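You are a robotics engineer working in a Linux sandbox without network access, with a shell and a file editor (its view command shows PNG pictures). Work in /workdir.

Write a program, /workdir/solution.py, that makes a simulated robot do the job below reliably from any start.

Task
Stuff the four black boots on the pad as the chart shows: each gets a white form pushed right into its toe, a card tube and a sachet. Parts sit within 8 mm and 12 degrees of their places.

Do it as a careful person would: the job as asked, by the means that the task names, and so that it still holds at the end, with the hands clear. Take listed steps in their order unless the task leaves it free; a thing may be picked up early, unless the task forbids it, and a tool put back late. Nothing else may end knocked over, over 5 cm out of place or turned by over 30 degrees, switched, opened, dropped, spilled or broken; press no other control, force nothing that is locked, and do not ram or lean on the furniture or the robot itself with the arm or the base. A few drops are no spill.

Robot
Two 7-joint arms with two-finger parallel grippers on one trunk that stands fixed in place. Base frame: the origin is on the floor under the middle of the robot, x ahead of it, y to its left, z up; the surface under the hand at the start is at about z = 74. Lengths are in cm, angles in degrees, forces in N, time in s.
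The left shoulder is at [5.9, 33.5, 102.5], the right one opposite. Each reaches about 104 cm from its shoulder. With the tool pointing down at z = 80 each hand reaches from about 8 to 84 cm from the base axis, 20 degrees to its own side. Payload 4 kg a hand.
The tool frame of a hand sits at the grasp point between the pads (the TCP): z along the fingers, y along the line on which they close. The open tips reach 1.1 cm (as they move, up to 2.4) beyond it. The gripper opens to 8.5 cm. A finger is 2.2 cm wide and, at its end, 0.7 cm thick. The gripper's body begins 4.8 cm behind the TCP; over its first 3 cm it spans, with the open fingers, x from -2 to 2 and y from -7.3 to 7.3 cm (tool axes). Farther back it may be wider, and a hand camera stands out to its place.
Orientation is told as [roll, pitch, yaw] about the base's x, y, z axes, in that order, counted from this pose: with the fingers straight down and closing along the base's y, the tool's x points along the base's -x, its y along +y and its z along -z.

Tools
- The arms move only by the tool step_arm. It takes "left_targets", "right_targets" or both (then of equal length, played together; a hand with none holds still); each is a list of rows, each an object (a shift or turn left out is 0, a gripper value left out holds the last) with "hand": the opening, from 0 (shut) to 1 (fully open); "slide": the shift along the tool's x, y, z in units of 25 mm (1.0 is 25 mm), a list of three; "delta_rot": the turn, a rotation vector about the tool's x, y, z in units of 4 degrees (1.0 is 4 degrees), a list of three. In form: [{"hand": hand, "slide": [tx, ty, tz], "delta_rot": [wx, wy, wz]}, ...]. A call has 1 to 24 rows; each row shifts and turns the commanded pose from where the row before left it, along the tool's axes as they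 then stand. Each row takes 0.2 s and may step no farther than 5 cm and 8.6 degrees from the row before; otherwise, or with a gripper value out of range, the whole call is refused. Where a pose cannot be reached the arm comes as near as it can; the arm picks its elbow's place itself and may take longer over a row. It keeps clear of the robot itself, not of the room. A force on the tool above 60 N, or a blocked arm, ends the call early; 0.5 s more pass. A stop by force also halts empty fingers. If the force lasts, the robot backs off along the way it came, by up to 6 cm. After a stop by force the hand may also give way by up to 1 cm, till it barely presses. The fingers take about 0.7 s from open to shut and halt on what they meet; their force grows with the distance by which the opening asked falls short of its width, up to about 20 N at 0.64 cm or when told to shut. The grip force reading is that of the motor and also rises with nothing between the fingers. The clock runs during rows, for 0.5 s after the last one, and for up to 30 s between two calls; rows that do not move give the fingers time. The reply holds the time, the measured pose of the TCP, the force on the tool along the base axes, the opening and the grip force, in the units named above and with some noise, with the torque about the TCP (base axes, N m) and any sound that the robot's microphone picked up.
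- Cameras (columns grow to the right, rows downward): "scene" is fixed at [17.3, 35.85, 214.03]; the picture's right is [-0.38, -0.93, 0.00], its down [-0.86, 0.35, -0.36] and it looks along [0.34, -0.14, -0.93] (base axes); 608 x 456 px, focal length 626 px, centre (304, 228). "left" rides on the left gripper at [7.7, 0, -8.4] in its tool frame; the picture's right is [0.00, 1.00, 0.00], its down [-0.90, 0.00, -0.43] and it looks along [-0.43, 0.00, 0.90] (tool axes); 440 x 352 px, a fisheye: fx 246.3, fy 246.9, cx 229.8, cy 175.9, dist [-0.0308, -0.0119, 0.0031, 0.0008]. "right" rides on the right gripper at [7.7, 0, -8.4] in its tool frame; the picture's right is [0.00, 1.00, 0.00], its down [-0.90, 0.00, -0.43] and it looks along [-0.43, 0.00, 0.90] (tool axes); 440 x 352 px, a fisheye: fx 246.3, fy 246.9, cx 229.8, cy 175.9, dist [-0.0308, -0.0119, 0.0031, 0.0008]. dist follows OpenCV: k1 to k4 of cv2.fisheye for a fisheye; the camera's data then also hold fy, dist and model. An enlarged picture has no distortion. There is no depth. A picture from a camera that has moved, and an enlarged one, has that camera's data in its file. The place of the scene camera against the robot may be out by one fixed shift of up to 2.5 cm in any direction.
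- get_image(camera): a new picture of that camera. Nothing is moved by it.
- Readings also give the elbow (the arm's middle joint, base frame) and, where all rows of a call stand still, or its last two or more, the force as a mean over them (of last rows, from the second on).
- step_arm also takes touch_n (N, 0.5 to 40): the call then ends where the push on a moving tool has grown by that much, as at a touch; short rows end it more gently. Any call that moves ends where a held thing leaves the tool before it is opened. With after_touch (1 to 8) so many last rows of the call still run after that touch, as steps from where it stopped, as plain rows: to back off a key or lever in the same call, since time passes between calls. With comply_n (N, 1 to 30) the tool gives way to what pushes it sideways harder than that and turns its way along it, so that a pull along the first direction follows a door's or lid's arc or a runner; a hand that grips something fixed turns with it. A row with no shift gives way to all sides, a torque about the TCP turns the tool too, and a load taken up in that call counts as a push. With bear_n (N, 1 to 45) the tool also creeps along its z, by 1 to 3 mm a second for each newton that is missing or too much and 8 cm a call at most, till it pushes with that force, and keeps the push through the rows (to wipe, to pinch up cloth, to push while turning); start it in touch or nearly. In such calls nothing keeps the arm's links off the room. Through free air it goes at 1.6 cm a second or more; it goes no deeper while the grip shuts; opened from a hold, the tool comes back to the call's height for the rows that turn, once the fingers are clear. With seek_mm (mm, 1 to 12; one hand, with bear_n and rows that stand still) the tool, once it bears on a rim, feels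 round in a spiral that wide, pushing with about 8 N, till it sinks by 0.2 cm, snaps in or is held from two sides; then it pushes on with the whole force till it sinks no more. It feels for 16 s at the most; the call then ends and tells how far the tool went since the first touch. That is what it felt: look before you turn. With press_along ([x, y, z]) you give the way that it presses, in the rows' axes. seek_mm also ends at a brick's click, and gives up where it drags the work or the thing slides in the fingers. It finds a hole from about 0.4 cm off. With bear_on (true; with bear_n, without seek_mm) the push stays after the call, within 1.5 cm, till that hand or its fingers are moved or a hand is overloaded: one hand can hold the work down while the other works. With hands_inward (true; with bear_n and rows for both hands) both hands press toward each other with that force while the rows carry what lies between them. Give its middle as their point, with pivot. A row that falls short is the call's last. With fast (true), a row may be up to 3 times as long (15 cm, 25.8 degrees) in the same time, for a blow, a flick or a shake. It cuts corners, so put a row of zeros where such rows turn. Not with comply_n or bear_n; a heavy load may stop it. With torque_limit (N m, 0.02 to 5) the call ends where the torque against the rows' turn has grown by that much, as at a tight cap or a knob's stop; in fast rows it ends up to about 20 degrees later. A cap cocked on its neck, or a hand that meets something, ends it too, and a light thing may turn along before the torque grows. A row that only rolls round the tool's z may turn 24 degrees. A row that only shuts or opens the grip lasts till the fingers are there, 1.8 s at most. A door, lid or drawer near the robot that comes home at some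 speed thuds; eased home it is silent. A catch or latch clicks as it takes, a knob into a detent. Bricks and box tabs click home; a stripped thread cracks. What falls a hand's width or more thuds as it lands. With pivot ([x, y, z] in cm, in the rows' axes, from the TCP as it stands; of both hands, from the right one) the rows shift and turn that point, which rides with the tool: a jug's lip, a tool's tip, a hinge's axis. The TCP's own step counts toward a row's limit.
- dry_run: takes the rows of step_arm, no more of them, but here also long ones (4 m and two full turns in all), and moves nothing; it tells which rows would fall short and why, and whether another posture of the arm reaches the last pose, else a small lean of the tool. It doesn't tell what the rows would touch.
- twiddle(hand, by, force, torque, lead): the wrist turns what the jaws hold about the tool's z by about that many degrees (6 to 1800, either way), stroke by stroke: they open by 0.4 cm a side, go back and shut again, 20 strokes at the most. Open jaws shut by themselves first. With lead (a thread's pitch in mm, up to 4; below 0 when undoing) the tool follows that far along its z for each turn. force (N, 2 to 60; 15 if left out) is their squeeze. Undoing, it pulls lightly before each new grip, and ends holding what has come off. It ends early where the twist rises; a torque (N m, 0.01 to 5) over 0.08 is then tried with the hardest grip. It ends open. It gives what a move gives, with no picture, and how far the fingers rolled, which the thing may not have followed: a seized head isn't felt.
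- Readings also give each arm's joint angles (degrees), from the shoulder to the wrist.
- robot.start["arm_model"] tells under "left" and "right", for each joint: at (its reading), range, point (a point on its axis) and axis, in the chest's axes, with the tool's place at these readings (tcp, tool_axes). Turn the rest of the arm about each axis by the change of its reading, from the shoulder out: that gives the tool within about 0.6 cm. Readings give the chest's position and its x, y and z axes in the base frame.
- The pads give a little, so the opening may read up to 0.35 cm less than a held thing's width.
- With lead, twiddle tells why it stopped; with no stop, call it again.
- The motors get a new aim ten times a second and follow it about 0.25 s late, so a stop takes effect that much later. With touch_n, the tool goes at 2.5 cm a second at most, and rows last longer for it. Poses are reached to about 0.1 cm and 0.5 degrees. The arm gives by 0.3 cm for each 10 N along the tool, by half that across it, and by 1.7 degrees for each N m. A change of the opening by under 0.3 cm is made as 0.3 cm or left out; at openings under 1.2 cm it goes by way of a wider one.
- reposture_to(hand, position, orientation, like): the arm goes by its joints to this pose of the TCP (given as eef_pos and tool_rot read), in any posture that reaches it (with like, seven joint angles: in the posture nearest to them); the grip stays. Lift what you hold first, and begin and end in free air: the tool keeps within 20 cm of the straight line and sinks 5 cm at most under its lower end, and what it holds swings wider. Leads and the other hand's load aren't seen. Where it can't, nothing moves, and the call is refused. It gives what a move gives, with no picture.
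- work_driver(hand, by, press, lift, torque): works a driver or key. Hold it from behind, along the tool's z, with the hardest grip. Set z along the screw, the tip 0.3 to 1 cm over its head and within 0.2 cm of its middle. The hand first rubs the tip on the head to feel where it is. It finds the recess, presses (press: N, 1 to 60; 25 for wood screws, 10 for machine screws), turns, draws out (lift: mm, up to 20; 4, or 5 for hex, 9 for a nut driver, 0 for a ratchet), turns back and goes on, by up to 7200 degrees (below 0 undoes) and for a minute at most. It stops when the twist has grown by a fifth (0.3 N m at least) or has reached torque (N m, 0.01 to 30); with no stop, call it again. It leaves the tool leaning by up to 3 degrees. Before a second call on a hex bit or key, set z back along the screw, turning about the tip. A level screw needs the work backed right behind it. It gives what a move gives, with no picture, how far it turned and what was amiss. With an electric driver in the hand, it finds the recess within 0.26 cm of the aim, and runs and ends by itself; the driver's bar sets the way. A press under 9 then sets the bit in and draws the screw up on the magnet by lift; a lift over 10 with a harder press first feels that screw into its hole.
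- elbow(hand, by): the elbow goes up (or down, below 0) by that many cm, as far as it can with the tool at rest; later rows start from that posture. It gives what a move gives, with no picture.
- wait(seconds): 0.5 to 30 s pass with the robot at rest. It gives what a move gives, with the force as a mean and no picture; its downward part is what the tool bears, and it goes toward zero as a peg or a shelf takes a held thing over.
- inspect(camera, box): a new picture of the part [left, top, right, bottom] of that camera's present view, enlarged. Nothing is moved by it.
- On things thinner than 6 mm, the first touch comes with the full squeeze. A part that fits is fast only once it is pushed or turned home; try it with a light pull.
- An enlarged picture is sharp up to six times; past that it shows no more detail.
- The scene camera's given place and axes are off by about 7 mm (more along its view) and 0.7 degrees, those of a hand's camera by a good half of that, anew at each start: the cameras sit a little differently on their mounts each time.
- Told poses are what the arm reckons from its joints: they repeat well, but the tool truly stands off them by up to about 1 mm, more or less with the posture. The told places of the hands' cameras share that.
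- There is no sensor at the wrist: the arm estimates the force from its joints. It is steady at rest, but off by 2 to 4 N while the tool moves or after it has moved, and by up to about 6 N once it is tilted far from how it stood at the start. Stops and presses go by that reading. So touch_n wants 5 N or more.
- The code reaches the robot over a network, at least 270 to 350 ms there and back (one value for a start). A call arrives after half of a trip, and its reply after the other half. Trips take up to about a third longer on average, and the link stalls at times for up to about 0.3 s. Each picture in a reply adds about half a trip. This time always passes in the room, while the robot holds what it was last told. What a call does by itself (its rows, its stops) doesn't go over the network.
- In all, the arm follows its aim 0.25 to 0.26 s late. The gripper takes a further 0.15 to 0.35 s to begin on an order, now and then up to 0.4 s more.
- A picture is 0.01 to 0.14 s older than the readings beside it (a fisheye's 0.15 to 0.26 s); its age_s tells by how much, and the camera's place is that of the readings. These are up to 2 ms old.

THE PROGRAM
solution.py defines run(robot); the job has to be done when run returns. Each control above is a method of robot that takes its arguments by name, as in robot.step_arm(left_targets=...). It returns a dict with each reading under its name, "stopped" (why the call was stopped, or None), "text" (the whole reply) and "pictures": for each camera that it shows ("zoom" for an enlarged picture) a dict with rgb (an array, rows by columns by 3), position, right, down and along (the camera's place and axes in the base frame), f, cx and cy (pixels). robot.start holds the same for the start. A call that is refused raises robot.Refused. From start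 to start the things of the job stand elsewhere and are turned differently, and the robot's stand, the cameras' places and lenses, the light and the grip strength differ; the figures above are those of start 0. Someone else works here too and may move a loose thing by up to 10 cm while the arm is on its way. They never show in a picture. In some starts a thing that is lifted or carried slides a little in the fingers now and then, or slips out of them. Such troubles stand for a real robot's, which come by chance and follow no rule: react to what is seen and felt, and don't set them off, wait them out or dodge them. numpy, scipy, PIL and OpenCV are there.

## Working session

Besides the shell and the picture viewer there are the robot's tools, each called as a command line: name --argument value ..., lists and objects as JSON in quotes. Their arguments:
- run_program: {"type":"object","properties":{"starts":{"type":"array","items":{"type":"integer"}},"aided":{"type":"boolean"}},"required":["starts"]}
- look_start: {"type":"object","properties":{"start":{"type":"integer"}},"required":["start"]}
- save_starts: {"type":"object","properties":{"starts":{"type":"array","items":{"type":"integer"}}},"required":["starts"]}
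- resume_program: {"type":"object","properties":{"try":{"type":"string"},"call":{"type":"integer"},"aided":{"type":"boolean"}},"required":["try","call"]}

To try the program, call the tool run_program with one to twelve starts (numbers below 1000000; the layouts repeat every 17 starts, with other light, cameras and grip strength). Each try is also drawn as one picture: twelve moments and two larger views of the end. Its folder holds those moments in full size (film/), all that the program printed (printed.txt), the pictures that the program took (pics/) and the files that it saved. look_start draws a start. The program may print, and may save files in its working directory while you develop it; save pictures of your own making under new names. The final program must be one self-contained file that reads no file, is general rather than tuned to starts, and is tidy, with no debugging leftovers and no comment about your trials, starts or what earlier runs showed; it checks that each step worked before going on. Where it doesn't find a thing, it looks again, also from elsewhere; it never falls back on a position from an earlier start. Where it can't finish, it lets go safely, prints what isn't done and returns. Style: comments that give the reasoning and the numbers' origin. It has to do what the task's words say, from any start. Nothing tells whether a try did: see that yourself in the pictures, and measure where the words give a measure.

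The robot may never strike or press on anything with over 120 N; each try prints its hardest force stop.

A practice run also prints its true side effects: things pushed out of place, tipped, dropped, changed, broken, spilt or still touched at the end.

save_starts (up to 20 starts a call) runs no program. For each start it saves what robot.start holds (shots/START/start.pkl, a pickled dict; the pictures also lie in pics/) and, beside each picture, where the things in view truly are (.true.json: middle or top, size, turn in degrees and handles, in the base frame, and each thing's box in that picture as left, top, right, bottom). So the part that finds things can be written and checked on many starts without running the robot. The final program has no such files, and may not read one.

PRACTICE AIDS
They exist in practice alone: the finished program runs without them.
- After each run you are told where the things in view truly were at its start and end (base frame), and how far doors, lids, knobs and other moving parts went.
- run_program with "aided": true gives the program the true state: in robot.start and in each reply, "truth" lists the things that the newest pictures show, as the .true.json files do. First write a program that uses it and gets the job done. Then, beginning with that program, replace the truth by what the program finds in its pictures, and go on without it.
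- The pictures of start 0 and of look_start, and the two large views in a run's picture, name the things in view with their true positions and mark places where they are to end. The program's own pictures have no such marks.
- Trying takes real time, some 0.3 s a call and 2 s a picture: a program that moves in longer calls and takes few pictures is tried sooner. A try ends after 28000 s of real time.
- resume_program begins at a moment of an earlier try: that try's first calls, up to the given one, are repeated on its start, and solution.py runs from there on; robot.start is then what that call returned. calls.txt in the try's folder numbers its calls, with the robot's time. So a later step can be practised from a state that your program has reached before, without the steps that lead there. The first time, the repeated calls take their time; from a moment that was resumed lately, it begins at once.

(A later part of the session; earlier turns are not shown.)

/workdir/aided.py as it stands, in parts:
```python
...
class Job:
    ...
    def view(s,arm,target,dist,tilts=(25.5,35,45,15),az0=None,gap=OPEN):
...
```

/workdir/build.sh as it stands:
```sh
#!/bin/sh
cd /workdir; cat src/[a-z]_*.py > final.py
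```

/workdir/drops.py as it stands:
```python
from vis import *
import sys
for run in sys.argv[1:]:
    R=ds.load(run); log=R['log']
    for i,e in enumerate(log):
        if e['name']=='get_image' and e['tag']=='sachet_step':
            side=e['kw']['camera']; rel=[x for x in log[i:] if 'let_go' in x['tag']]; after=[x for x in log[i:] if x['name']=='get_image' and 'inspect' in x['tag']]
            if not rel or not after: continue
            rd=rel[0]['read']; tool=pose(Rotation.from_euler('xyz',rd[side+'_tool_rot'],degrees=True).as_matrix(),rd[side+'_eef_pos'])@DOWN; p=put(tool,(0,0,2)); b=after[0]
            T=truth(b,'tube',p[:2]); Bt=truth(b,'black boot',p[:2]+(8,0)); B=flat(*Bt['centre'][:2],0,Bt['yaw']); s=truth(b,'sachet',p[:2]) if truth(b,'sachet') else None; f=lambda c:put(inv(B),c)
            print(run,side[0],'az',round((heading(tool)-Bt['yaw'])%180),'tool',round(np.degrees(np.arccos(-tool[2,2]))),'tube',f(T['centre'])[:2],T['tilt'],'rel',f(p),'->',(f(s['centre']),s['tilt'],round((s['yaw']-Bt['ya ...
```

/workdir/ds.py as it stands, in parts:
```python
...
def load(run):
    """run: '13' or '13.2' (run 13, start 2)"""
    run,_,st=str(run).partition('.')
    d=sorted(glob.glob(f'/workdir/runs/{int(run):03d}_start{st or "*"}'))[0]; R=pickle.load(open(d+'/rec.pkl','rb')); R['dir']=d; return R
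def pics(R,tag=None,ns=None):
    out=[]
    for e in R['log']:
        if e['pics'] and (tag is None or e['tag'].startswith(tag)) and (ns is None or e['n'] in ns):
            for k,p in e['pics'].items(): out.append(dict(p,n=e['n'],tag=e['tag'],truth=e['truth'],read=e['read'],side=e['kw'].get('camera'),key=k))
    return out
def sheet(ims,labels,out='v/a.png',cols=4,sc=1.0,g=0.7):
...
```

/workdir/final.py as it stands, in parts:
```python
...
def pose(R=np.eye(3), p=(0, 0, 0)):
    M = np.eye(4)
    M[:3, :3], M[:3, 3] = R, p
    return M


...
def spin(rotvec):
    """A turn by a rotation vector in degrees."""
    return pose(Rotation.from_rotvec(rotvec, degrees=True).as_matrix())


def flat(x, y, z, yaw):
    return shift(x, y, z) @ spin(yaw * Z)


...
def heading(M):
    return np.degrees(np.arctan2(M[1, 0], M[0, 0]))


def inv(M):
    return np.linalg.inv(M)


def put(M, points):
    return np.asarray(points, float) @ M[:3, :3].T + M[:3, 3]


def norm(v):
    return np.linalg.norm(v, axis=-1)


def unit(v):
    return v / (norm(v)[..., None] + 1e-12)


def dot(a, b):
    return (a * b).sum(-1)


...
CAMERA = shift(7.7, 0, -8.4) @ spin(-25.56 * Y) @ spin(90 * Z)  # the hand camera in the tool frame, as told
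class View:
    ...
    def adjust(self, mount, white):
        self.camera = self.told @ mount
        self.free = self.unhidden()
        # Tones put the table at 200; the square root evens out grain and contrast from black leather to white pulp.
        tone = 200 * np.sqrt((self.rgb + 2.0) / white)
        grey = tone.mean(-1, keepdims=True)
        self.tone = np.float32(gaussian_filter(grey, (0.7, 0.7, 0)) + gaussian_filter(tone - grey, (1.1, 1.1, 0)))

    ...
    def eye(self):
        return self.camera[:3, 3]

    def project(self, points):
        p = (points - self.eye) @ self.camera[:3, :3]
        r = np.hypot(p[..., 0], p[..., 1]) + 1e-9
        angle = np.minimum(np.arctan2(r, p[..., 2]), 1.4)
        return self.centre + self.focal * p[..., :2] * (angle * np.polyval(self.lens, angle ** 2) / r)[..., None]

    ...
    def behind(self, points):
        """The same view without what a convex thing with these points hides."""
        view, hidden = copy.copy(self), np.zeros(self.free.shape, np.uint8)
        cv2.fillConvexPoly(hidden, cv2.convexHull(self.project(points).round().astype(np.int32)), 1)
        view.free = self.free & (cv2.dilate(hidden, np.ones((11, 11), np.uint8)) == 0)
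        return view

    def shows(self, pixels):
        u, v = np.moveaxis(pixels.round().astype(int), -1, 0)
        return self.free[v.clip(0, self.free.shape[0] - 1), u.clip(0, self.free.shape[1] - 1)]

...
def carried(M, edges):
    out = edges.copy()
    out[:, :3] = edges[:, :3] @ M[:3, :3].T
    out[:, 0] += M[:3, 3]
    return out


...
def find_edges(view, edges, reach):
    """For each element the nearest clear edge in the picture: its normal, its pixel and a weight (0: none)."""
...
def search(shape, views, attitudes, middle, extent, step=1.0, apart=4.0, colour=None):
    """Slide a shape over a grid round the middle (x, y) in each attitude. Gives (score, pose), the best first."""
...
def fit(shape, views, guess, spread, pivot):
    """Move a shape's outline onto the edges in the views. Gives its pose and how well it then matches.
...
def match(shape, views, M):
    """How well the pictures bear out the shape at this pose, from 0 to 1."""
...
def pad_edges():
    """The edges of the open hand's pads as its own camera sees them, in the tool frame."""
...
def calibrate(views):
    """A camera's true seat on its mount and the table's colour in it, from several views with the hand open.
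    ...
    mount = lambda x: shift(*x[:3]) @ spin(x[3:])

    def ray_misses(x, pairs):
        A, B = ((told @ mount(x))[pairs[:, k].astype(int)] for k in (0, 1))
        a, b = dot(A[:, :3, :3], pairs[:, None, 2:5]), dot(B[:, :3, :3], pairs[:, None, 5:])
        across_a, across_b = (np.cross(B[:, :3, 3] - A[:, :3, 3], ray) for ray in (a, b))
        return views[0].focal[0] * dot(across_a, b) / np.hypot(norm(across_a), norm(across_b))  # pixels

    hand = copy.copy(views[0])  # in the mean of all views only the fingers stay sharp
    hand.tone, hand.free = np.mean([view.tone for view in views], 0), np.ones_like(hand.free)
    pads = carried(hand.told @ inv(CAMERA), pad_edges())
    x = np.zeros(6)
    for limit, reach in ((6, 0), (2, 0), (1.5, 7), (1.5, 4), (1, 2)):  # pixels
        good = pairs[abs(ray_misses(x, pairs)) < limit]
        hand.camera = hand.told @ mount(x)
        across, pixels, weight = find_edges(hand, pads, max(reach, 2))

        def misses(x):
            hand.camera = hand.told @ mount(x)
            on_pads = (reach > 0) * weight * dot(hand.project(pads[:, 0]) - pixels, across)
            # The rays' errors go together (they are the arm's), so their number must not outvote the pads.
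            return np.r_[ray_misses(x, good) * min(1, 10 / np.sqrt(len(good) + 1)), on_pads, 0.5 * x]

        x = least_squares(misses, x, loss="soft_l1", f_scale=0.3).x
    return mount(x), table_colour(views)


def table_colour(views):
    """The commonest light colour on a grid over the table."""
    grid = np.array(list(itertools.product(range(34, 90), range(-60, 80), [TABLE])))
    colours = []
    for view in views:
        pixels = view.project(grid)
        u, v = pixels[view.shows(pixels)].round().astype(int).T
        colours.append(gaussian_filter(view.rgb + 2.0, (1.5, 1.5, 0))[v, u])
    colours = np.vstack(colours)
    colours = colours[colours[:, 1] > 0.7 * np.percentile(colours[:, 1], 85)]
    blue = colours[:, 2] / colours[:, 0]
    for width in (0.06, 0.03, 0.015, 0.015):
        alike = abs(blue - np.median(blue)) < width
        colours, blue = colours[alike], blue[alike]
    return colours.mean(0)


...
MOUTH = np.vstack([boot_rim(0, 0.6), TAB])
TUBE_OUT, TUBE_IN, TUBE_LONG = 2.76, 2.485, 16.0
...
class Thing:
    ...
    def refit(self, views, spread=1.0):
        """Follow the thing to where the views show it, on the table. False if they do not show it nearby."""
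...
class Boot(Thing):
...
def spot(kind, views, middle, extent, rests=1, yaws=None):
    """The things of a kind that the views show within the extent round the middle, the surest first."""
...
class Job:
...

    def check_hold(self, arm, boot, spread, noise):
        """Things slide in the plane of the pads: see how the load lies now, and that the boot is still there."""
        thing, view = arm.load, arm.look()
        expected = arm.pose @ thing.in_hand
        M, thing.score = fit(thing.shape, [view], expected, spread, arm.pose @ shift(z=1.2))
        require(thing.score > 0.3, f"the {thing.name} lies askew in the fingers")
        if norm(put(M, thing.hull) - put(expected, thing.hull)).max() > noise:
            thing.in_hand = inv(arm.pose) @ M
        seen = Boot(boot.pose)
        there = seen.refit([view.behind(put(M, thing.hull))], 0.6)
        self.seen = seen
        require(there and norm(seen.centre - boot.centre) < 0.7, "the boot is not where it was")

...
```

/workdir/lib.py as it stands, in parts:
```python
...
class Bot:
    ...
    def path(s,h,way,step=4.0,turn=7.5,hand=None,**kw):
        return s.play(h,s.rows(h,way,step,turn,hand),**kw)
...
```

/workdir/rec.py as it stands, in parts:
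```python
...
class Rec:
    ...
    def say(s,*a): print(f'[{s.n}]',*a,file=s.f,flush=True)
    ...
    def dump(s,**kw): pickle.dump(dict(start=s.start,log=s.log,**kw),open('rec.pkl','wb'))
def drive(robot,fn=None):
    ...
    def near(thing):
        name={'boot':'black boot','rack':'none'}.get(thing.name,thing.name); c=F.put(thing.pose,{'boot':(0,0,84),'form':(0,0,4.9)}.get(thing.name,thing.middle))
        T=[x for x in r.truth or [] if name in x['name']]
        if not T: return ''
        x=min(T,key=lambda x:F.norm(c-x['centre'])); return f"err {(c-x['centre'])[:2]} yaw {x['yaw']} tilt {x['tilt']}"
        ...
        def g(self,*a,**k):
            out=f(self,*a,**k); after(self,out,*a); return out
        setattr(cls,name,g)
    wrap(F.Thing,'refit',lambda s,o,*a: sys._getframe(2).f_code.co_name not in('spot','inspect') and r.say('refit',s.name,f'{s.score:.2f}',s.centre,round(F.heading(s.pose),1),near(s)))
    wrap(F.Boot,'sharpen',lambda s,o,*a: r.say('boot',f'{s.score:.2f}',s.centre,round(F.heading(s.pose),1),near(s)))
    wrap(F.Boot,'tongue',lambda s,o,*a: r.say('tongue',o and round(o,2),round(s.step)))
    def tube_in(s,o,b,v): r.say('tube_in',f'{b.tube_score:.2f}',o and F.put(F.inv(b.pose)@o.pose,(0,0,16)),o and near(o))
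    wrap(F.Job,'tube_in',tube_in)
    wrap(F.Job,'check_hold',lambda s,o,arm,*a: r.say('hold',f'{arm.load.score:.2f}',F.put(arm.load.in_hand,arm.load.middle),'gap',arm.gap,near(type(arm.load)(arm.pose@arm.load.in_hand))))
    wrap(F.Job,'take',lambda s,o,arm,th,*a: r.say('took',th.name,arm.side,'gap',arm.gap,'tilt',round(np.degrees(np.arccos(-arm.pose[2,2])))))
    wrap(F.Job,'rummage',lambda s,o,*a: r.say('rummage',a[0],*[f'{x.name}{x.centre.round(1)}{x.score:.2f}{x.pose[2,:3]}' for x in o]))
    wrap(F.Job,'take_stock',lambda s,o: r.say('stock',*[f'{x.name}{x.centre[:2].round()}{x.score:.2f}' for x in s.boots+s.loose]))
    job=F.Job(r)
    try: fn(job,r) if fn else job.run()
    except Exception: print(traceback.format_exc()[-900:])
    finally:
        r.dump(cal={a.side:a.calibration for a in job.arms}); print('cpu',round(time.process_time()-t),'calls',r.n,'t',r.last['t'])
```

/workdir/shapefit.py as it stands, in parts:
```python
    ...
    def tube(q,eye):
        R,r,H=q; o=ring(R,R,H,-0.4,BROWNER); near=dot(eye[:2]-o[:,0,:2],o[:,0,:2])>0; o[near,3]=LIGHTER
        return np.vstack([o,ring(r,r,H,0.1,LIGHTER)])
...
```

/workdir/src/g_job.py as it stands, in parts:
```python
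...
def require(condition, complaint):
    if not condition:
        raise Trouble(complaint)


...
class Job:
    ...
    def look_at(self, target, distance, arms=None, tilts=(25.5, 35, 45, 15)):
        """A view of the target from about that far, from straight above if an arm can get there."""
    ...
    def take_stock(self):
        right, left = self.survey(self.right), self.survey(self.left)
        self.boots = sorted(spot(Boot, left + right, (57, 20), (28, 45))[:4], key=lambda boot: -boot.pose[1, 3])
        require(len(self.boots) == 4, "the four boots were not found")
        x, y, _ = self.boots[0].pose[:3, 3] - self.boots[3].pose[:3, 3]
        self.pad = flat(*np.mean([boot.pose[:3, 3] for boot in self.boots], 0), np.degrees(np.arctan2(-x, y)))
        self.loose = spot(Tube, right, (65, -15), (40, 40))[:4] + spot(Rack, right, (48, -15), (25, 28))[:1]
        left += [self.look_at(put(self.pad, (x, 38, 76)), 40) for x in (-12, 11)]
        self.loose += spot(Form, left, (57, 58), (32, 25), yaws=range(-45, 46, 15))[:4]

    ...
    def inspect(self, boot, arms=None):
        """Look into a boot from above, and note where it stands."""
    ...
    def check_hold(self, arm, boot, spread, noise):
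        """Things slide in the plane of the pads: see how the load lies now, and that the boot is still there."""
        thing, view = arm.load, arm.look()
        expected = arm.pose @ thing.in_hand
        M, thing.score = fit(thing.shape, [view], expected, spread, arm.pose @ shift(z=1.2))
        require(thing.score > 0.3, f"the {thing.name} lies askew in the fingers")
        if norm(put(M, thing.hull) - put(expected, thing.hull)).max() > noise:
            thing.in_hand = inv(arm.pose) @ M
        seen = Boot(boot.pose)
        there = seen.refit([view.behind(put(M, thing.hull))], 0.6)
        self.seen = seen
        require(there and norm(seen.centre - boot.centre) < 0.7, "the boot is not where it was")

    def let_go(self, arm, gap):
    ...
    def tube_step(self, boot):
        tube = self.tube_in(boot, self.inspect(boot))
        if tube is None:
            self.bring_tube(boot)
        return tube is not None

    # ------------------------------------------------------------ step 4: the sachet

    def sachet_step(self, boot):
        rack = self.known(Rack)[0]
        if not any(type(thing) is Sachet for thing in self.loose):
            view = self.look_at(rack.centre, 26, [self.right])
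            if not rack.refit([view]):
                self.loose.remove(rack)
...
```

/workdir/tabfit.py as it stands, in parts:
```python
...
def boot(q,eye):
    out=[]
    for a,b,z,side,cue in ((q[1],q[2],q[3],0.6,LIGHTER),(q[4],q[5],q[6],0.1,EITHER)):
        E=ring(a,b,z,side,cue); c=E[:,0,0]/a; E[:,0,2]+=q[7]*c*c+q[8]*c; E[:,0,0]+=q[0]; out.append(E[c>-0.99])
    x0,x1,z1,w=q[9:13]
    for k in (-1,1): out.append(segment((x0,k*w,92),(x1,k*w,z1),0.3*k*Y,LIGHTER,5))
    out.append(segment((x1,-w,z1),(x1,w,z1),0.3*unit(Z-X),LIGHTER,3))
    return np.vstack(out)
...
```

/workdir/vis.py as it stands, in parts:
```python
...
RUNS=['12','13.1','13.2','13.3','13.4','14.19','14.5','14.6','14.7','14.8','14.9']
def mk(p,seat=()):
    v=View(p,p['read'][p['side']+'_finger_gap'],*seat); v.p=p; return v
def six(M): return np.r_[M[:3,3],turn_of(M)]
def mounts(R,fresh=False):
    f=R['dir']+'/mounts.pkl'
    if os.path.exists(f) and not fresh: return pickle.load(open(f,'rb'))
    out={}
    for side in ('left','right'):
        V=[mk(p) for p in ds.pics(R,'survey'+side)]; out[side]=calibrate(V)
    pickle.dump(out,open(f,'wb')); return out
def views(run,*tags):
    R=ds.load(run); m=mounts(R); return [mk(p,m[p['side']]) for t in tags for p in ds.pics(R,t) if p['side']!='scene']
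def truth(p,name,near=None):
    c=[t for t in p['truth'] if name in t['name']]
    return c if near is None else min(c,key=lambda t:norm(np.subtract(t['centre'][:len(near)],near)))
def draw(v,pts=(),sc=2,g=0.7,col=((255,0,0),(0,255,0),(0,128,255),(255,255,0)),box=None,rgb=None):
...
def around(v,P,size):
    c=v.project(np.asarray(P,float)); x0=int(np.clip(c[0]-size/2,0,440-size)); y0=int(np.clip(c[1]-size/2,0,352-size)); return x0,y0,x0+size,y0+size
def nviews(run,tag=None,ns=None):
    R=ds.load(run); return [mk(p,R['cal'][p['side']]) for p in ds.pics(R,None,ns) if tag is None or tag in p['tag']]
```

```bash
cd /workdir; ls start0 start0/pics shots/0 shots/0/pics 2>/dev/null | head -40; python - <<'E'
import json,glob
f=glob.glob('shots/0/**/*scene*.true.json',recursive=True)[0]
d=json.load(open(f)); 
print(type(d), d.keys() if isinstance(d,dict) else len(d))
L=d if isinstance(d,list) else d.get('things',d)
for t in L:
    print({k:v for k,v in t.items() if k not in('box',)})
E
python drops.py 15.10 15.11; cat ds.py
```

```text
shots/0:
pics
start.pkl

shots/0/pics:
000_left.json
000_left.png
000_left.true.json
000_right.json
000_right.png
000_right.true.json
000_scene.json
000_scene.png
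000_scene.true.json

start0:
pics

start0/pics:
000_left.json
000_left.png
000_right.json
000_right.png
000_scene.json
000_scene.png
<class 'dict'> dict_keys(['time_s', 'things'])
{'name': 'marked boot pad', 'centre': [62.2, 16.5, 74.2], 'size': [50.0, 31.0, 0.4], 'yaw': -90.0, 'tilt': 0, 'foot_top_z': [74.0, 74.4]}
{'name': 'left black boot', 'centre': [62.1, 34.7, 84.2], 'size': [26.9, 10.3, 19.7], 'yaw': 0.0, 'tilt': 0, 'foot_top_z': [74.4, 94.1]}
{'name': 'right black boot', 'centre': [62.1, 23.5, 84.2], 'size': [26.9, 10.3, 19.7], 'yaw': 0.0, 'tilt': 0, 'foot_top_z': [74.4, 94.1]}
{'name': 'left black boot', 'centre': [62.1, 9.5, 84.2], 'size': [26.9, 10.3, 19.7], 'yaw': 0.0, 'tilt': 0, 'foot_top_z': [74.4, 94.1]}
{'name': 'right black boot', 'centre': [62.1, -1.7, 84.2], 'size': [26.9, 10.3, 19.7], 'yaw': 0.0, 'tilt': 0, 'foot_top_z': [74.4, 94.1]}
{'name': 'white shoe form', 'centre': [50.1, 48.1, 78.9], 'size': [15.5, 6.9, 10.0], 'yaw': 3.0, 'tilt': 3, 'foot_top_z': [73.4, 84.3]}
{'name': 'card tube', 'centre': [60.7, -14.5, 82.0], 'size': [5.6, 5.6, 16.0], 'yaw': 77.0, 'tilt': 0, 'foot_top_z': [74.0, 90.0]}
{'name': 'silica gel sachet', 'centre': [44.3, -16.7, 77.1], 'size': [4.0, 0.8, 5.2], 'yaw': -89.0, 'tilt': 0, 'foot_top_z': [74.5, 79.7]}
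{'name': 'white shoe form', 'centre': [50.6, 61.2, 78.9], 'size': [15.5, 6.9, 10.0], 'yaw': -5.0, 'tilt': 3, 'foot_top_z': [73.4, 84.3]}
{'name': 'card tube', 'centre': [70.3, -31.4, 82.0], 'size': [5.6, 5.6, 16.0], 'yaw': -39.0, 'tilt': 0, 'foot_top_z': [74.0, 90.0]}
{'name': 'silica gel sachet', 'centre': [44.4, -23.9, 77.1], 'size': [4.0, 0.8, 5.2], 'yaw': -89.0, 'tilt': 0, 'foot_top_z': [74.5, 79.7]}
{'name': 'white shoe form', 'centre': [69.2, 47.6, 78.9], 'size': [15.5, 6.9, 10.0], 'yaw': -1.0, 'tilt': 3, 'foot_top_z': [73.4, 84.3]}
{'name': 'card tube', 'centre': [71.9, -14.5, 82.0], 'size': [5.6, 5.6, 16.0], 'yaw': 111.0, 'tilt': 0, 'foot_top_z': [74.0, 90.0]}
{'name': 'silica gel sachet', 'centre': [49.3, -16.6, 77.1], 'size': [4.0, 0.8, 5.2], 'yaw': -89.0, 'tilt': 0, 'foot_top_z': [74.5, 79.7]}
{'name': 'white shoe form', 'centre': [79.7, 59.1, 78.9], 'size': [15.5, 6.9, 10.0], 'yaw': 7.0, 'tilt': 3, 'foot_top_z': [73.4, 84.3]}
{'name': 'card tube', 'centre': [94.4, -15.7, 82.0], 'size': [5.6, 5.6, 16.0], 'yaw': 95.0, 'tilt': 0, 'foot_top_z': [74.0, 90.0]}
15.10 r az 180 tool 0 tube [-8.1  0. ] 1 rel [-7.96 -0.16 95.03] -> None
15.10 r az 180 tool 0 tube [-8.1  0. ] 1 rel [-7.96 -0.16 95.03] -> None
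15.10 r az 0 tool 0 tube [-7.9  0.1] 2 rel [-7.86 -0.09 94.96] -> (array([-7.7,  0. , 80.3]), 2, 0)
15.10 l az 180 tool 0 tube [-8.2  0. ] 1 rel [-7.97 -0.05 94.97] -> (array([-7.9,  0. , 80.3]), 1, 0)
15.11 r az 0 tool 0 tube [-8.2 -0.2] 1 rel [-8.13 -0.43 95.02] -> None
15.11 r az 0 tool 0 tube [-8.2 -0.2] 1 rel [-8.13 -0.43 95.02] -> None
15.11 r az 180 tool 0 tube [-8.2  0. ] 1 rel [-8.07 -0.2  94.99] -> (array([-8.1, -0.6, 80.3]), 9, 0)
15.11 r az 179 tool 15 tube [-8.1 -0.1] 1 rel [-7.9  -0.24 94.65] -> (array([-7.7, -0.3, 80.3]), 2, 179)
15.11 l az 0 tool 0 tube [-8.1  0.1] 2 rel [-7.73  0.11 94.5 ] -> (array([-7.8,  0.1, 80.3]), 2, 0)
import pickle,cv2,numpy as np,glob,sys
def load(run):
    """run: '13' or '13.2' (run 13, start 2)"""
    run,_,st=str(run).partition('.')
    d=sorted(glob.glob(f'/workdir/runs/{int(run):03d}_start{st or "*"}'))[0]; R=pickle.load(open(d+'/rec.pkl','rb')); R['dir']=d; return R
def pics(R,tag=None,ns=None):
    out=[]
    for e in R['log']:
        if e['pics'] and (tag is None or e['tag'].startswith(tag)) and (ns is None or e['n'] in ns):
            for k,p in e['pics'].items(): out.append(dict(p,n=e['n'],tag=e['tag'],truth=e['truth'],read=e['read'],side=e['kw'].get('camera'),key=k))
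    return out
def sheet(ims,labels,out='v/a.png',cols=4,sc=1.0,g=0.7):
    L=[]
    for im,l in zip(ims,labels):
        im=(255*(im/255.)**g).astype(np.uint8)
        if sc!=1: im=cv2.resize(im,None,fx=sc,fy=sc,interpolation=cv2.INTER_CUBIC if sc>1 else cv2.INTER_AREA)
        im=np.ascontiguousarray(im[...,::-1]); cv2.putText(im,l,(3,14),0,0.5,(0,255,255),1); L.append(im)
    H=max(i.shape[0] for i in L);W=max(i.shape[1] for i in L); M=np.zeros(((len(L)+cols-1)//cols*H,cols*W,3),np.uint8)
    for k,i in enumerate(L): M[k//cols*H:k//cols*H+i.shape[0],k%cols*W:k%cols*W+i.shape[1]]=i
    cv2.imwrite('/workdir/'+out,M)
if __name__=='__main__':
    P=[]; a=sys.argv[2]
    for run in sys.argv[1].split(','):
        R=load(run)
        if a[0].isdigit():
            ns=set()
            for part in a.split(','):
                lo,_,hi=part.partition('-'); ns|=set(range(int(lo),int(hi or lo)+1))
            Q=pics(R,ns=ns)
        else:
            Q=[]
            for t in a.split(','):
                t,_,k=t.partition(':'); q=pics(R,t); Q+=q[int(k):][:1] if k else q
        P+=[dict(p,run=run) for p in Q]
    sheet([p['rgb'] for p in P],[f"{p['run']} {p['n']} {p['tag']}" for p in P],cols=int(sys.argv[3]) if len(sys.argv)>3 else 4,sc=float(sys.argv[4]) if len(sys.argv)>4 else 0.9,g=float(sys.argv[5]) if len(sys.argv)>5 else 0.7)
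```

View /workdir/start0/pics/000_scene.png

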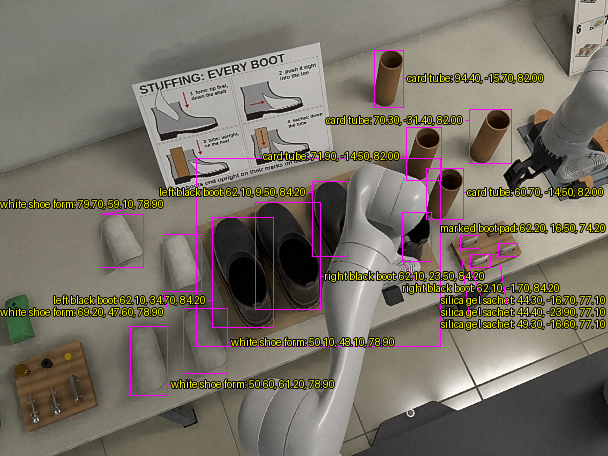

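```bash
cd /workdir; cat > t14.py <<'E'
from vis import *
import sys
run=sys.argv[1]
R=ds.load(run); V=nviews(run,'survey'); print(len(V),{k:(six(c[0]),c[1]) for k,c in R['cal'].items()})
T=[t for t in R['start']['truth'] if 'black boot' in t['name']]; print([(t['centre'],t['yaw']) for t in T])
for score,M in search(Boot.shape,V,[spin(y*Z) for y in Boot.yaws],(57,20),(28,45),0.9):
    b=Boot(M); sh=[v for v in V if v.shows(v.project(b.centre))]; sh.sort(key=lambda v:-unit(v.eye-b.centre)[2])
    ok=b.refit(sh[:3],1.2) if sh else None
    print(round(score,2),M[:2,3],round(heading(M)),ok,sh and round(b.score,2),b.pose[:2,3],round(heading(b.pose)),[round(unit(v.eye-b.centre)[2],2) for v in sh[:3]])
ds.sheet([draw(v,[np.vstack([put(flat(*t['centre'][:2],0,t['yaw']),MOUTH[:,0]) for t in T])],1,1) for v in V],[str(i) for i in range(12)],cols=4,sc=0.85)
E
python t14.py 16.13
```

```text
12 {'left': (array([0.46, 0.18, 1.2 , 0.24, 0.51, 0.41]), array([167.58, 167.52, 157.56])), 'right': (array([ 0.15, -0.17,  0.02,  0.17, -0.03, -0.08]), array([180.76, 179.38, 170.  ]))}
[([64.3, 38.5, 84.2], -6.0), ([63.3, 27.4, 84.2], -6.0), ([61.9, 13.4, 84.2], -6.0), ([60.9, 2.3, 84.2], -6.0)]
0.83 [64.1 38. ] -15 True 0.52 [64.54 38.49] -7 [np.float64(0.94), np.float64(0.94), np.float64(0.91)]
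0.81 [60.5  1.1] -15 True 0.64 [60.84  2.06] -8 [np.float64(0.95), np.float64(0.88), np.float64(0.87)]
0.67 [63.2 28.1] 0 True 0.51 [63.52 27.54] -5 [np.float64(0.99), np.float64(0.98), np.float64(0.98)]
0.65 [59.6 17.3] 30 False 0.34 [59.6 17.3] 30 [np.float64(0.96), np.float64(0.9), np.float64(0.89)]
0.61 [61.4 33.5] 30 False 0.4 [61.4 33.5] 30 [np.float64(1.0), np.float64(0.99), np.float64(0.98)]
0.61 [60.5 10.1] -30 False 0.41 [60.5 10.1] -30 [np.float64(0.96), np.float64(0.9), np.float64(0.88)]
0.59 [64.1 42.5] 15 False 0.38 [64.1 42.5] 15 [np.float64(0.94), np.float64(0.92), np.float64(0.92)]
0.58 [ 43.4 -13.3] -30 False 0.28 [ 43.4 -13.3] -30 [np.float64(0.94), np.float64(0.91), np.float64(0.9)]
0.58 [43.4 -7. ] 15 False 0.25 [43.4 -7. ] 15 [np.float64(0.94), np.float64(0.9), np.float64(0.88)]
0.57 [59.6 -3.4] -30 False 0.37 [59.6 -3.4] -30 [np.float64(0.97), np.float64(0.92), np.float64(0.89)]
0.57 [60.5 21.8] 30 False 0.32 [60.5 21.8] 30 [np.float64(0.97), np.float64(0.95), np.float64(0.94)]
0.56 [67.7 31.7] 15 False 0.3 [67.7 31.7] 15 [np.float64(0.97), np.float64(0.94), np.float64(0.94)]
```

View /workdir/v/a.png

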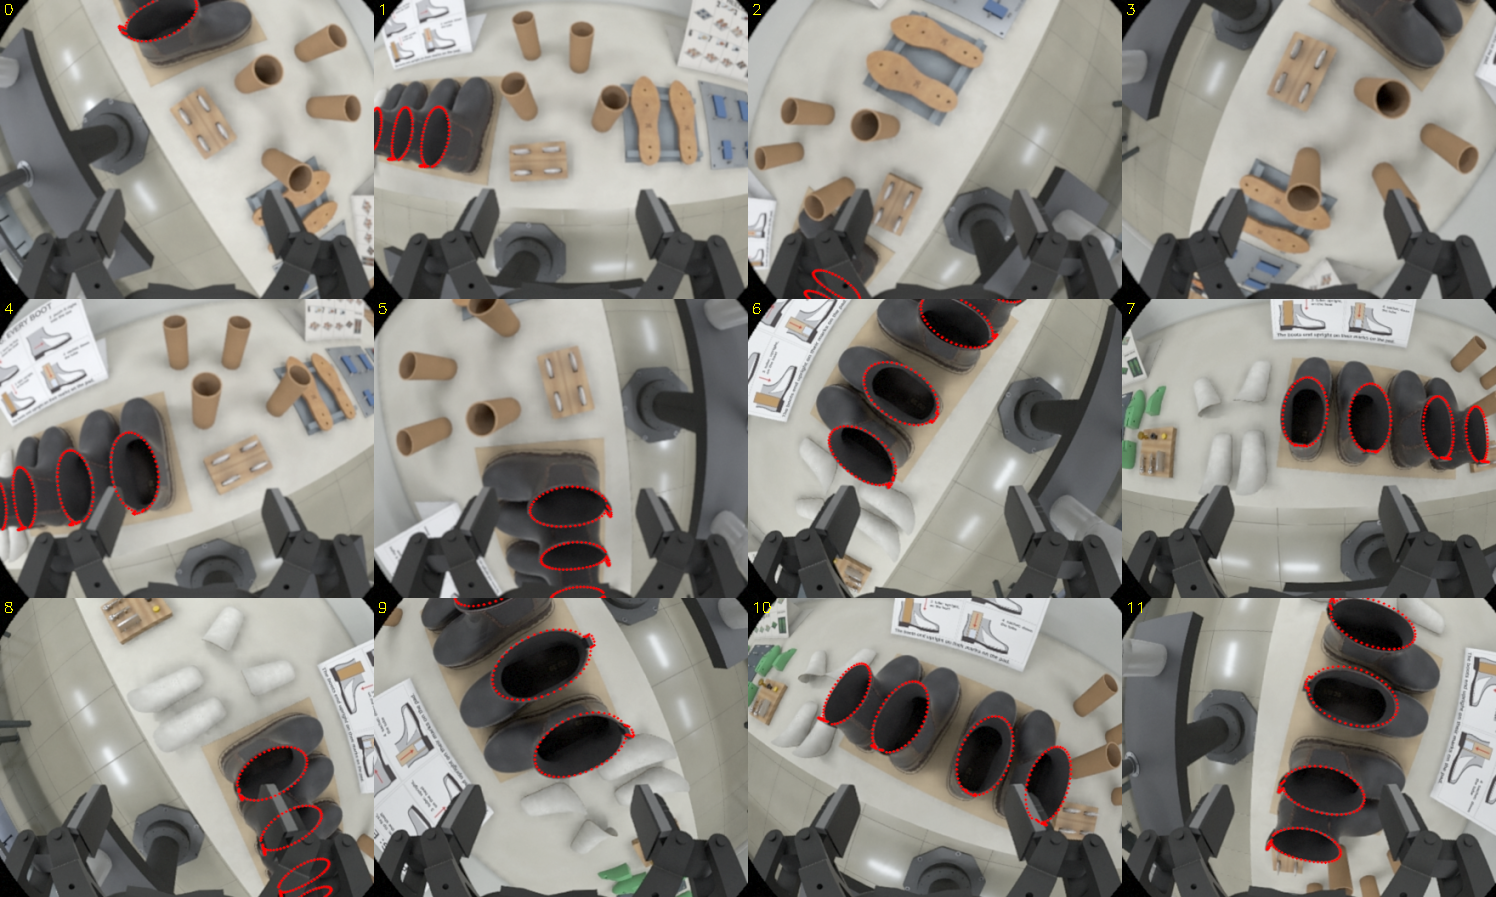

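```bash
cd /workdir; cat > t15.py <<'E'
from vis import *
import sys,glob
ims=[];lab=[]
for run in sys.argv[1:]:
  R=ds.load(run)
  for side in ('left','right'):
    V=[v for v in nviews(run,'survey') if v.p['side']==side]
    m,w=calibrate([mk(v.p) for v in V]); print(run,side,six(m),V[0].gap,V[0].focal)
    h=V[0]; h.adjust(m,w); pads=carried(h.told@inv(CAMERA),pad_edges()); rgb=np.mean([v.rgb for v in V],0)
    h0=mk(h.p)
    for box in ((60,210,170,320),(290,210,400,320)):
        ims.append(draw(h,[h.project(pads[:,0]),h0.project(pads[:,0])],3.4,0.6,box=box,rgb=rgb)); lab.append(run+side)
ds.sheet(ims,lab,cols=4,g=1)
E
python t15.py 16.13
```

```text
16.13 left [0.46 0.18 1.2  0.24 0.51 0.41] 8.52 [246.3 246.9]
16.13 right [ 0.15 -0.17  0.02  0.17 -0.03 -0.08] 8.52 [246.3 246.9]
```

View /workdir/v/a.png

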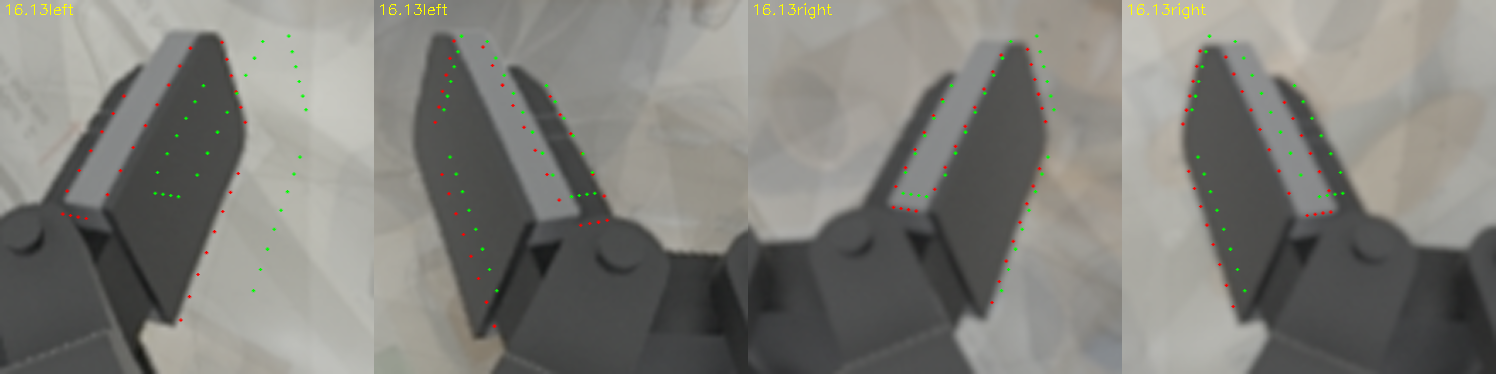

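```bash
cd /workdir; python - <<'E'
import re
s=open('src/d_view.py').read()
a=s.index("    hand = copy.copy(views[0])  # in the mean"); b=s.index("def table_colour")
new='''    hand = copy.copy(views[0])  # in the mean of all views only the fingers stay sharp
    hand.tone, hand.free = np.mean([view.tone for view in views], 0), np.ones_like(hand.free)
    pads = carried(hand.told @ inv(CAMERA), pad_edges())
    x = np.zeros(6)
    for limit, reach in ((6, 0), (2, 0), (1.5, 3), (1, 2)):  # pixels
        good = pairs[abs(ray_misses(x, pairs)) < limit]
        hand.camera = hand.told @ mount(x)
        if reach == 3:  # the pads may be 25 pixels from where they are expected, so they are searched for first
            moved = fit(lambda eye: pads, [hand], np.eye(4), (0.6, 0.6, 0.6, 0, 0, 0), hand.told)[0]
            x[:3] -= moved[:3, 3] @ hand.told[:3, :3]
            hand.camera = hand.told @ mount(x)
        across, pixels, weight = find_edges(hand, pads, max(reach, 2))

        def misses(x):
            hand.camera = hand.told @ mount(x)
            on_pads = (reach > 0) * weight * dot(hand.project(pads[:, 0]) - pixels, across)
            # The rays' errors go together (they are the arm's), so their number must not outvote the pads.
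            return np.r_[ray_misses(x, good) * min(1, 10 / np.sqrt(len(good) + 1)), on_pads, 0.5 * x]

        x = least_squares(misses, x, loss="soft_l1", f_scale=0.3).x
        print(reach, x, match(lambda eye: pads, [hand], np.eye(4)))
    return mount(x), table_colour(views)


'''
open('src/d_view.py','w').write(s[:a]+new+s[b:])
E
./build.sh; cat > t16.py <<'E'
from vis import *
import final,sys
for run in RUNS+['15.10','15.11','16.12','16.13','16.15','16.16']:
  R=ds.load(run); old=R.get('cal') or mounts(R)
  for side in ('left','right'):
    P=[p for p in ds.pics(R) if 'survey' in p['tag'] and p['side']==side][:6]
    out=[]; final.print=lambda *a: out.append(a)
    m,w=calibrate([mk(p) for p in P]); print(run,side[0],'rays',out[1][1][:3],'new',six(m),round(out[-1][2],2),'diff',abs(six(m)-six(old[side][0])).max().round(2))
E
python t16.py
```

```text
12 l rays [ 0.16 -0.01 -0.05] new [ 0.14  0.02 -0.05 -0.27  0.35  0.18] 0.99 diff 0.0
12 r rays [-0.53  0.2   0.86] new [-0.54  0.18  0.87 -0.37  0.13  0.11] 0.98 diff 0.01
13.1 l rays [-0.12  0.14 -0.45] new [-0.13  0.17 -0.46 -0.14  0.34  0.24] 0.99 diff 0.0
13.1 r rays [-0.15  0.3   0.77] new [-0.16  0.28  0.78 -0.06  0.08  0.05] 0.99 diff 0.0
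13.2 l rays [ 0.2   0.09 -0.2 ] new [ 0.19  0.14 -0.21 -0.17 -0.15  0.14] 0.99 diff 0.0
13.2 r rays [0.05 0.14 0.38] new [ 0.07  0.16  0.37  0.18 -0.39  0.22] 0.99 diff 0.0
13.3 l rays [-0.08  0.41 -0.7 ] new [-0.1   0.46 -0.71  0.39 -0.02 -0.11] 1.0 diff 0.0
13.3 r rays [-0.33  0.14 -0.56] new [-0.36  0.16 -0.57 -0.22  0.16 -0.2 ] 0.97 diff 0.02
13.4 l rays [-0.25 -0.11 -0.06] new [-0.28 -0.1  -0.06 -0.03  0.24  0.16] 1.0 diff 0.0
13.4 r rays [ 0.24  0.04 -0.07] new [ 0.23  0.03 -0.07 -0.27  0.29 -0.07] 0.99 diff 0.0
14.19 l rays [-0.18  0.19  0.06] new [-0.18  0.21  0.05  0.06 -0.05  0.21] 0.96 diff 0.0
14.19 r rays [-0.01  0.16  0.81] new [-0.03  0.17  0.81  0.27 -0.01 -0.35] 0.99 diff 0.0
14.5 l rays [ 0.33 -0.42  0.59] new [ 0.32 -0.41  0.58 -0.09  0.28  0.17] 0.97 diff 0.0
14.5 r rays [-0.26 -0.03  0.49] new [-0.26 -0.01  0.48 -0.09 -0.23 -0.37] 0.98 diff 0.0
14.6 l rays [0.   0.14 0.55] new [-0.02  0.17  0.54  0.02  0.25  0.37] 0.99 diff 0.0
14.6 r rays [ 0.27  0.2  -0.22] new [ 0.26  0.16 -0.17 -0.19 -0.07  0.46] 0.95 diff 0.01
14.7 l rays [-0.03  0.09  0.32] new [-0.05  0.12  0.31 -0.55  0.41 -0.4 ] 0.99 diff 0.0
14.7 r rays [0.24 0.   0.36] new [ 0.25  0.01  0.35 -0.19  0.24 -0.18] 0.99 diff 0.0
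14.8 l rays [-0.02  0.17  0.3 ] new [-0.03  0.19  0.29  0.08 -0.24 -0.22] 1.0 diff 0.0
14.8 r rays [0.46 0.05 0.67] new [ 0.51  0.05  0.67 -0.35  0.26  0.19] 0.98 diff 0.0
14.9 l rays [-0.11  0.03 -0.11] new [-0.1   0.02 -0.12  0.06 -0.13 -0.22] 0.99 diff 0.0
14.9 r rays [ 0.13 -0.15  0.03] new [ 0.13 -0.16  0.03 -0.11  0.19  0.26] 0.99 diff 0.0
15.10 l rays [-0.09 -0.13  1.12] new [-0.13 -0.12  1.11 -0.41  0.49 -0.04] 0.99 diff 0.0
15.10 r rays [ 0.07 -0.12 -0.47] new [ 0.07 -0.15 -0.46 -0.13 -0.17 -0.2 ] 0.99 diff 0.0
15.11 l rays [-0.02 -0.12 -0.92] new [-0.06 -0.12 -0.94 -0.19  0.21  0.27] 0.99 diff 0.01
15.11 r rays [0.09 0.26 0.03] new [ 0.09  0.28  0.03  0.23  0.19 -0.01] 0.99 diff 0.01
16.12 l rays [0.03 0.44 0.09] new [-0.01  0.5   0.08  0.38 -0.12  0.13] 0.99 diff 0.0
16.12 r rays [-0.45  0.06  0.06] new [-0.47  0.08  0.05 -0.08  0.3  -0.17] 0.99 diff 0.0
16.13 l rays [0.64 0.09 0.78] new [0.67 0.11 0.79 0.17 0.37 0.34] 0.99 diff 0.41
16.13 r rays [ 0.13 -0.18  0.03] new [ 0.15 -0.17  0.02  0.16 -0.02 -0.07] 0.99 diff 0.01
16.15 l rays [0.16 0.14 0.85] new [ 0.17  0.14  0.85  0.05  0.39 -0.36] 0.98 diff 0.0
16.15 r rays [ 0.26 -0.07 -0.19] new [ 0.26 -0.1  -0.18  0.01 -0.1  -0.19] 0.99 diff 0.0
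16.16 l rays [-0.17 -0.19  0.  ] new [-0.2  -0.19  0.   -0.23  0.13  0.42] 0.99 diff 0.0
16.16 r rays [-0.12 -0.01  0.35] new [-0.11  0.01  0.34  0.1   0.19  0.1 ] 0.99 diff 0.0
```

```bash
cd /workdir; sed -i '/print(reach, x, match/d' src/d_view.py; ./build.sh; grep -B3 -h "boot is not where" runs/016_start1[256]/log.txt | grep -E "refit boot|hold" | cut -c1-120; cat > t17.py <<'E'
from vis import *
ims=[];lab=[]
for run in ('16.12','16.15','16.16'):
    V=nviews(run,'check_hold')
    for v in V[:1]+V[3:5]+V[-1:]:
        T=truth(v.p,'black boot')
        ims.append(draw(v,[np.vstack([put(flat(*t['centre'][:2],0,t['yaw']),MOUTH[:,0]) for t in T])],1,1)); lab.append(f"{run} {v.p['n']}")
ds.sheet(ims,lab,cols=4,sc=0.85)
E
python t17.py
```

```text
[67] refit boot 0.86 [39.24 31.39 91.  ] -16.4 err [-0.19 -1.05] yaw 0.0 tilt 0
[64] refit boot 0.72 [43.78 41.27 91.  ] -11.4 err [-0.21 -0.58] yaw 1.0 tilt 0
[87] refit boot 0.73 [43.92 41.75 91.  ] -19.6 err [-0.33 -1.05] yaw 1.0 tilt 0
[64] refit boot 0.93 [57.75 40.09 91.  ] -14.8 err [-0.22 -0.85] yaw 0.0 tilt 0
[87] refit boot 0.69 [57.77 40.21 91.  ] -14.2 err [-0.19 -0.67] yaw 0.0 tilt 0
[109] refit boot 0.86 [57.9  40.58 91.  ] -22.4 err [-0.37 -1.23] yaw 0.0 tilt 0
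```

View /workdir/v/a.png

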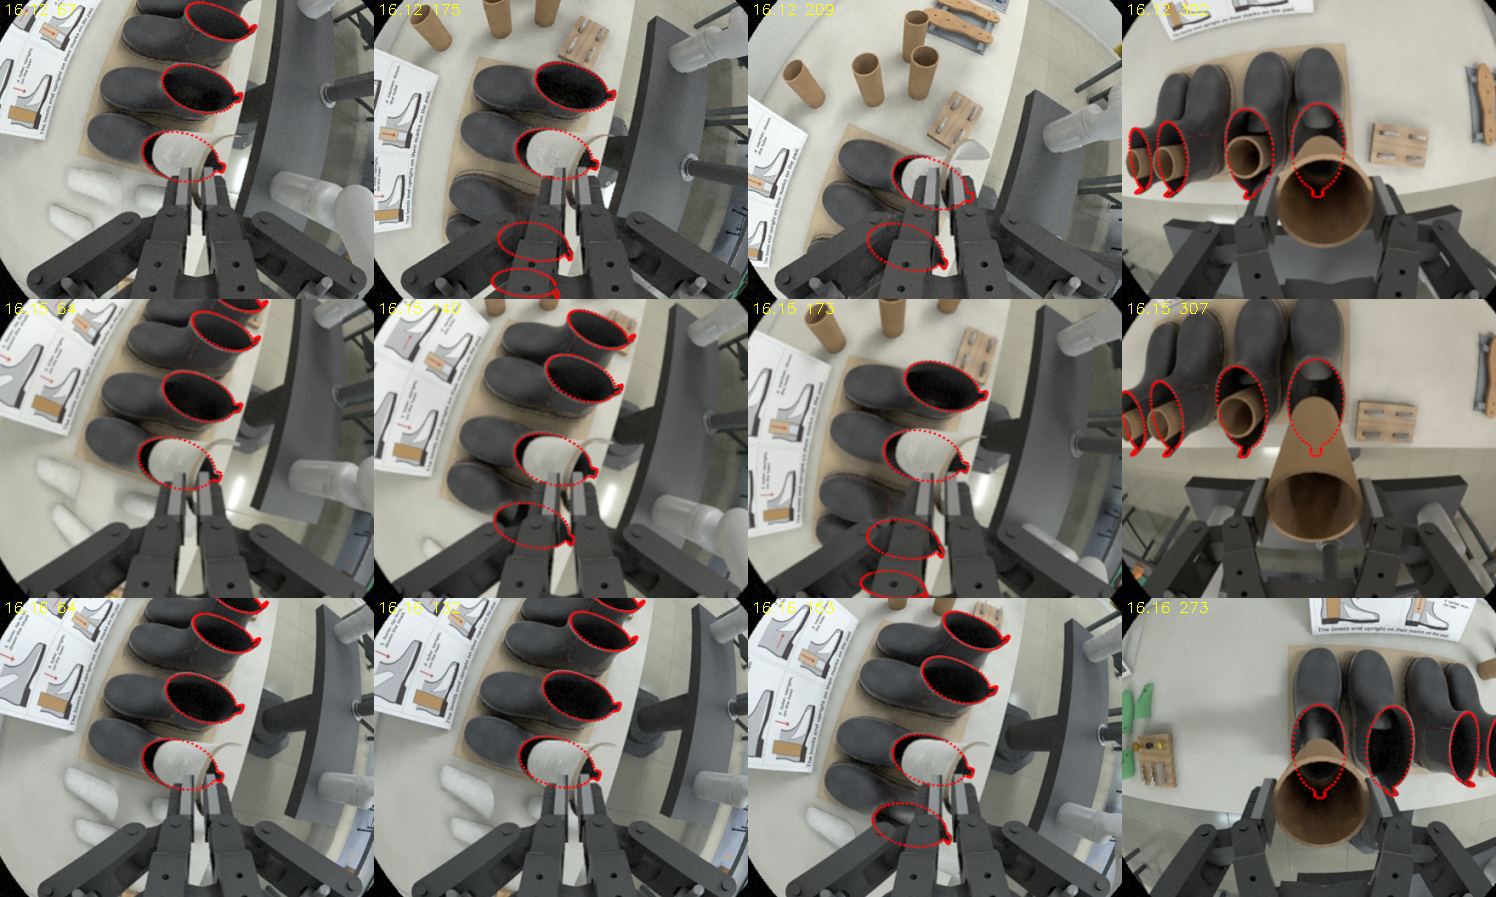

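```bash
cd /workdir; cat > t18.py <<'E'
from vis import *
import sys
ims=[];lab=[]
for run in sys.argv[1:]:
    R=ds.load(run)
    V=nviews(run,'sachet_step.inspect'); W=nviews(run,'tube_step.inspect')
    for v in V[-3:]+W[-1:]:
        t=truth(v.p,'tube',v.eye[:2]); c=np.array(t['centre']); S=[s for s in truth(v.p,'sachet') if norm(s['centre'][:2]-c[:2])<3]
        x0,y0,x1,y1=around(v,c+(0,0,2),80); crop=v.rgb[y0:y1,x0:x1].astype(float)
        g=gaussian_filter(crop,(1,1,0)); mid=g[25:55,25:55]; lo,hi=np.percentile(mid,2),np.percentile(mid,99.5)
        ims.append(cv2.resize(np.clip((g-lo)/(hi-lo)*200,0,255).astype(np.uint8),None,fx=2.3,fy=2.3,interpolation=cv2.INTER_CUBIC)); lab.append(f"{run} t{S[0]['tilt'] if S else '-'} {lo:.0f}-{hi:.0f}")
ds.sheet(ims,lab,cols=8,g=1)
E
python t18.py 15.10 15.11 16.12 16.15
```

```text
(no output)
```

View /workdir/v/a.png

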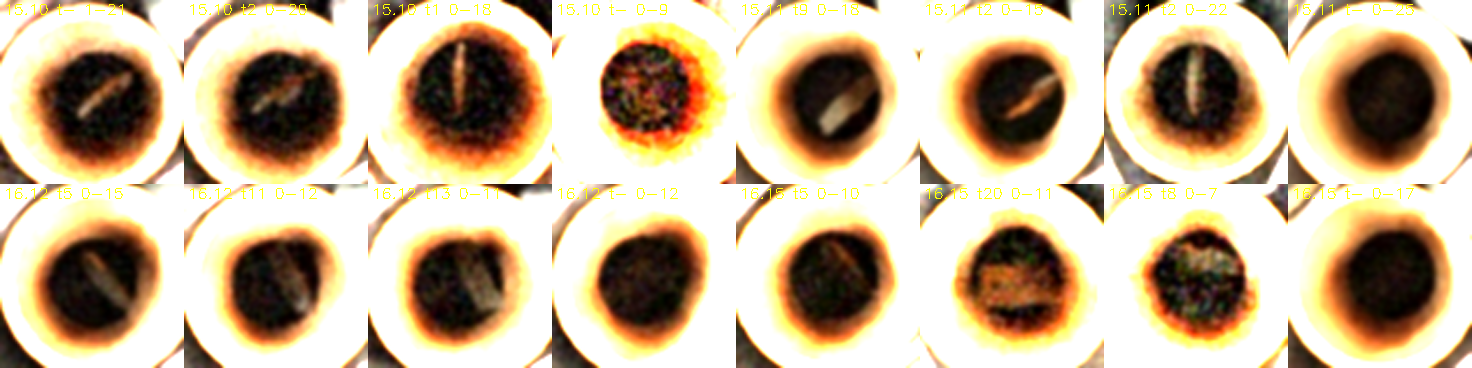

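```bash
cd /workdir; python - <<'E'
s=open('src/g_job.py').read()
s=s.replace('''        seen = Boot(boot.pose)
        there = seen.refit([view.behind(put(M, thing.hull))], 0.6)
        self.seen = seen
        require(there and norm(seen.centre - boot.centre) < 0.7, "the boot is not where it was")
''','''        # The load hides most of the mouth, so only a shift of the boot can be told, not a turn.
        B, score = fit(boot.shape, [view.behind(put(M, thing.hull))], boot.pose, (0.5, 0.5, 0, 0, 0, 0), boot.pose)
        self.seen = score, B[:2, 3] - boot.pose[:2, 3]
        require(score > 0.4 and norm(B[:3, 3] - boot.pose[:3, 3]) < 0.8, "the boot is not where it was")
''')
s=s.replace('''        self.loose = spot(Tube, right''','''        for boot in self.boots[::-1]:
            self.inspect(boot, [self.left])
        self.loose = spot(Tube, right''')
s=s.replace('''        self.tube_in(boot, self.inspect(boot))
        return True
''','''        self.tube_in(boot, self.inspect(boot))
        self.peer(boot)
        return True

    def peer(self, boot):
        arm = self.working
        top = put(boot.tube.pose, TUBE_LONG * Z)
        view = self.look_at(top, 16, [arm])
        u, v = view.project(top).round().astype(int).tolist()
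        for _ in range(2):
            arm.robot.inspect(camera=arm.side, box=[u - 40, v - 32, u + 40, v + 32])
''')
open('src/g_job.py','w').write(s)
s=open('rec.py').read()
s=s.replace("near(type(arm.load)(arm.pose@arm.load.in_hand))))","near(type(arm.load)(arm.pose@arm.load.in_hand)),'boot',s.seen))")
s=s.replace("""    finally:
        r.dump(""","""    finally:
        try: judge(r,F)
        except Exception: r.say(traceback.format_exc()[-600:])
        r.dump(""")
s+='''
def judge(r,F):
    T=r.get_image(camera='scene').get('truth')
    if not T: return
    B0=[t for t in r.start['truth'] if 'black boot' in t['name']]
    for b,b0 in zip([t for t in T if 'black boot' in t['name']],B0):
        B=F.flat(*b['centre'][:2],0,b['yaw']); out=f"JUDGE boot {F.norm(np.subtract(b['centre'],b0['centre'])):.1f} {b['yaw']-b0['yaw']:.0f}"
        for name,at in (('form',(3.9,0,81.4)),('tube',(-8,0,85.85)),('sachet',(-8,0,80.4))):
            c=[(F.put(F.inv(B),t['centre'])-at,t) for t in T if name in t['name']]; d,t=min(c,key=lambda x:F.norm(x[0]))
            out+=f" | {name} "+(f"{d.round(1)} t{t['tilt']}" if F.norm(d)<6 else '-')
        r.say(out)
'''
open('rec.py','w').write(s)
E
./build.sh; cat > solution.py <<'E'
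import sys; sys.path.insert(0,'/workdir')
from rec import drive
def run(robot): drive(robot)
E
cp solution.py stub.py; python -c "import final"
```

```text
(no output)
```

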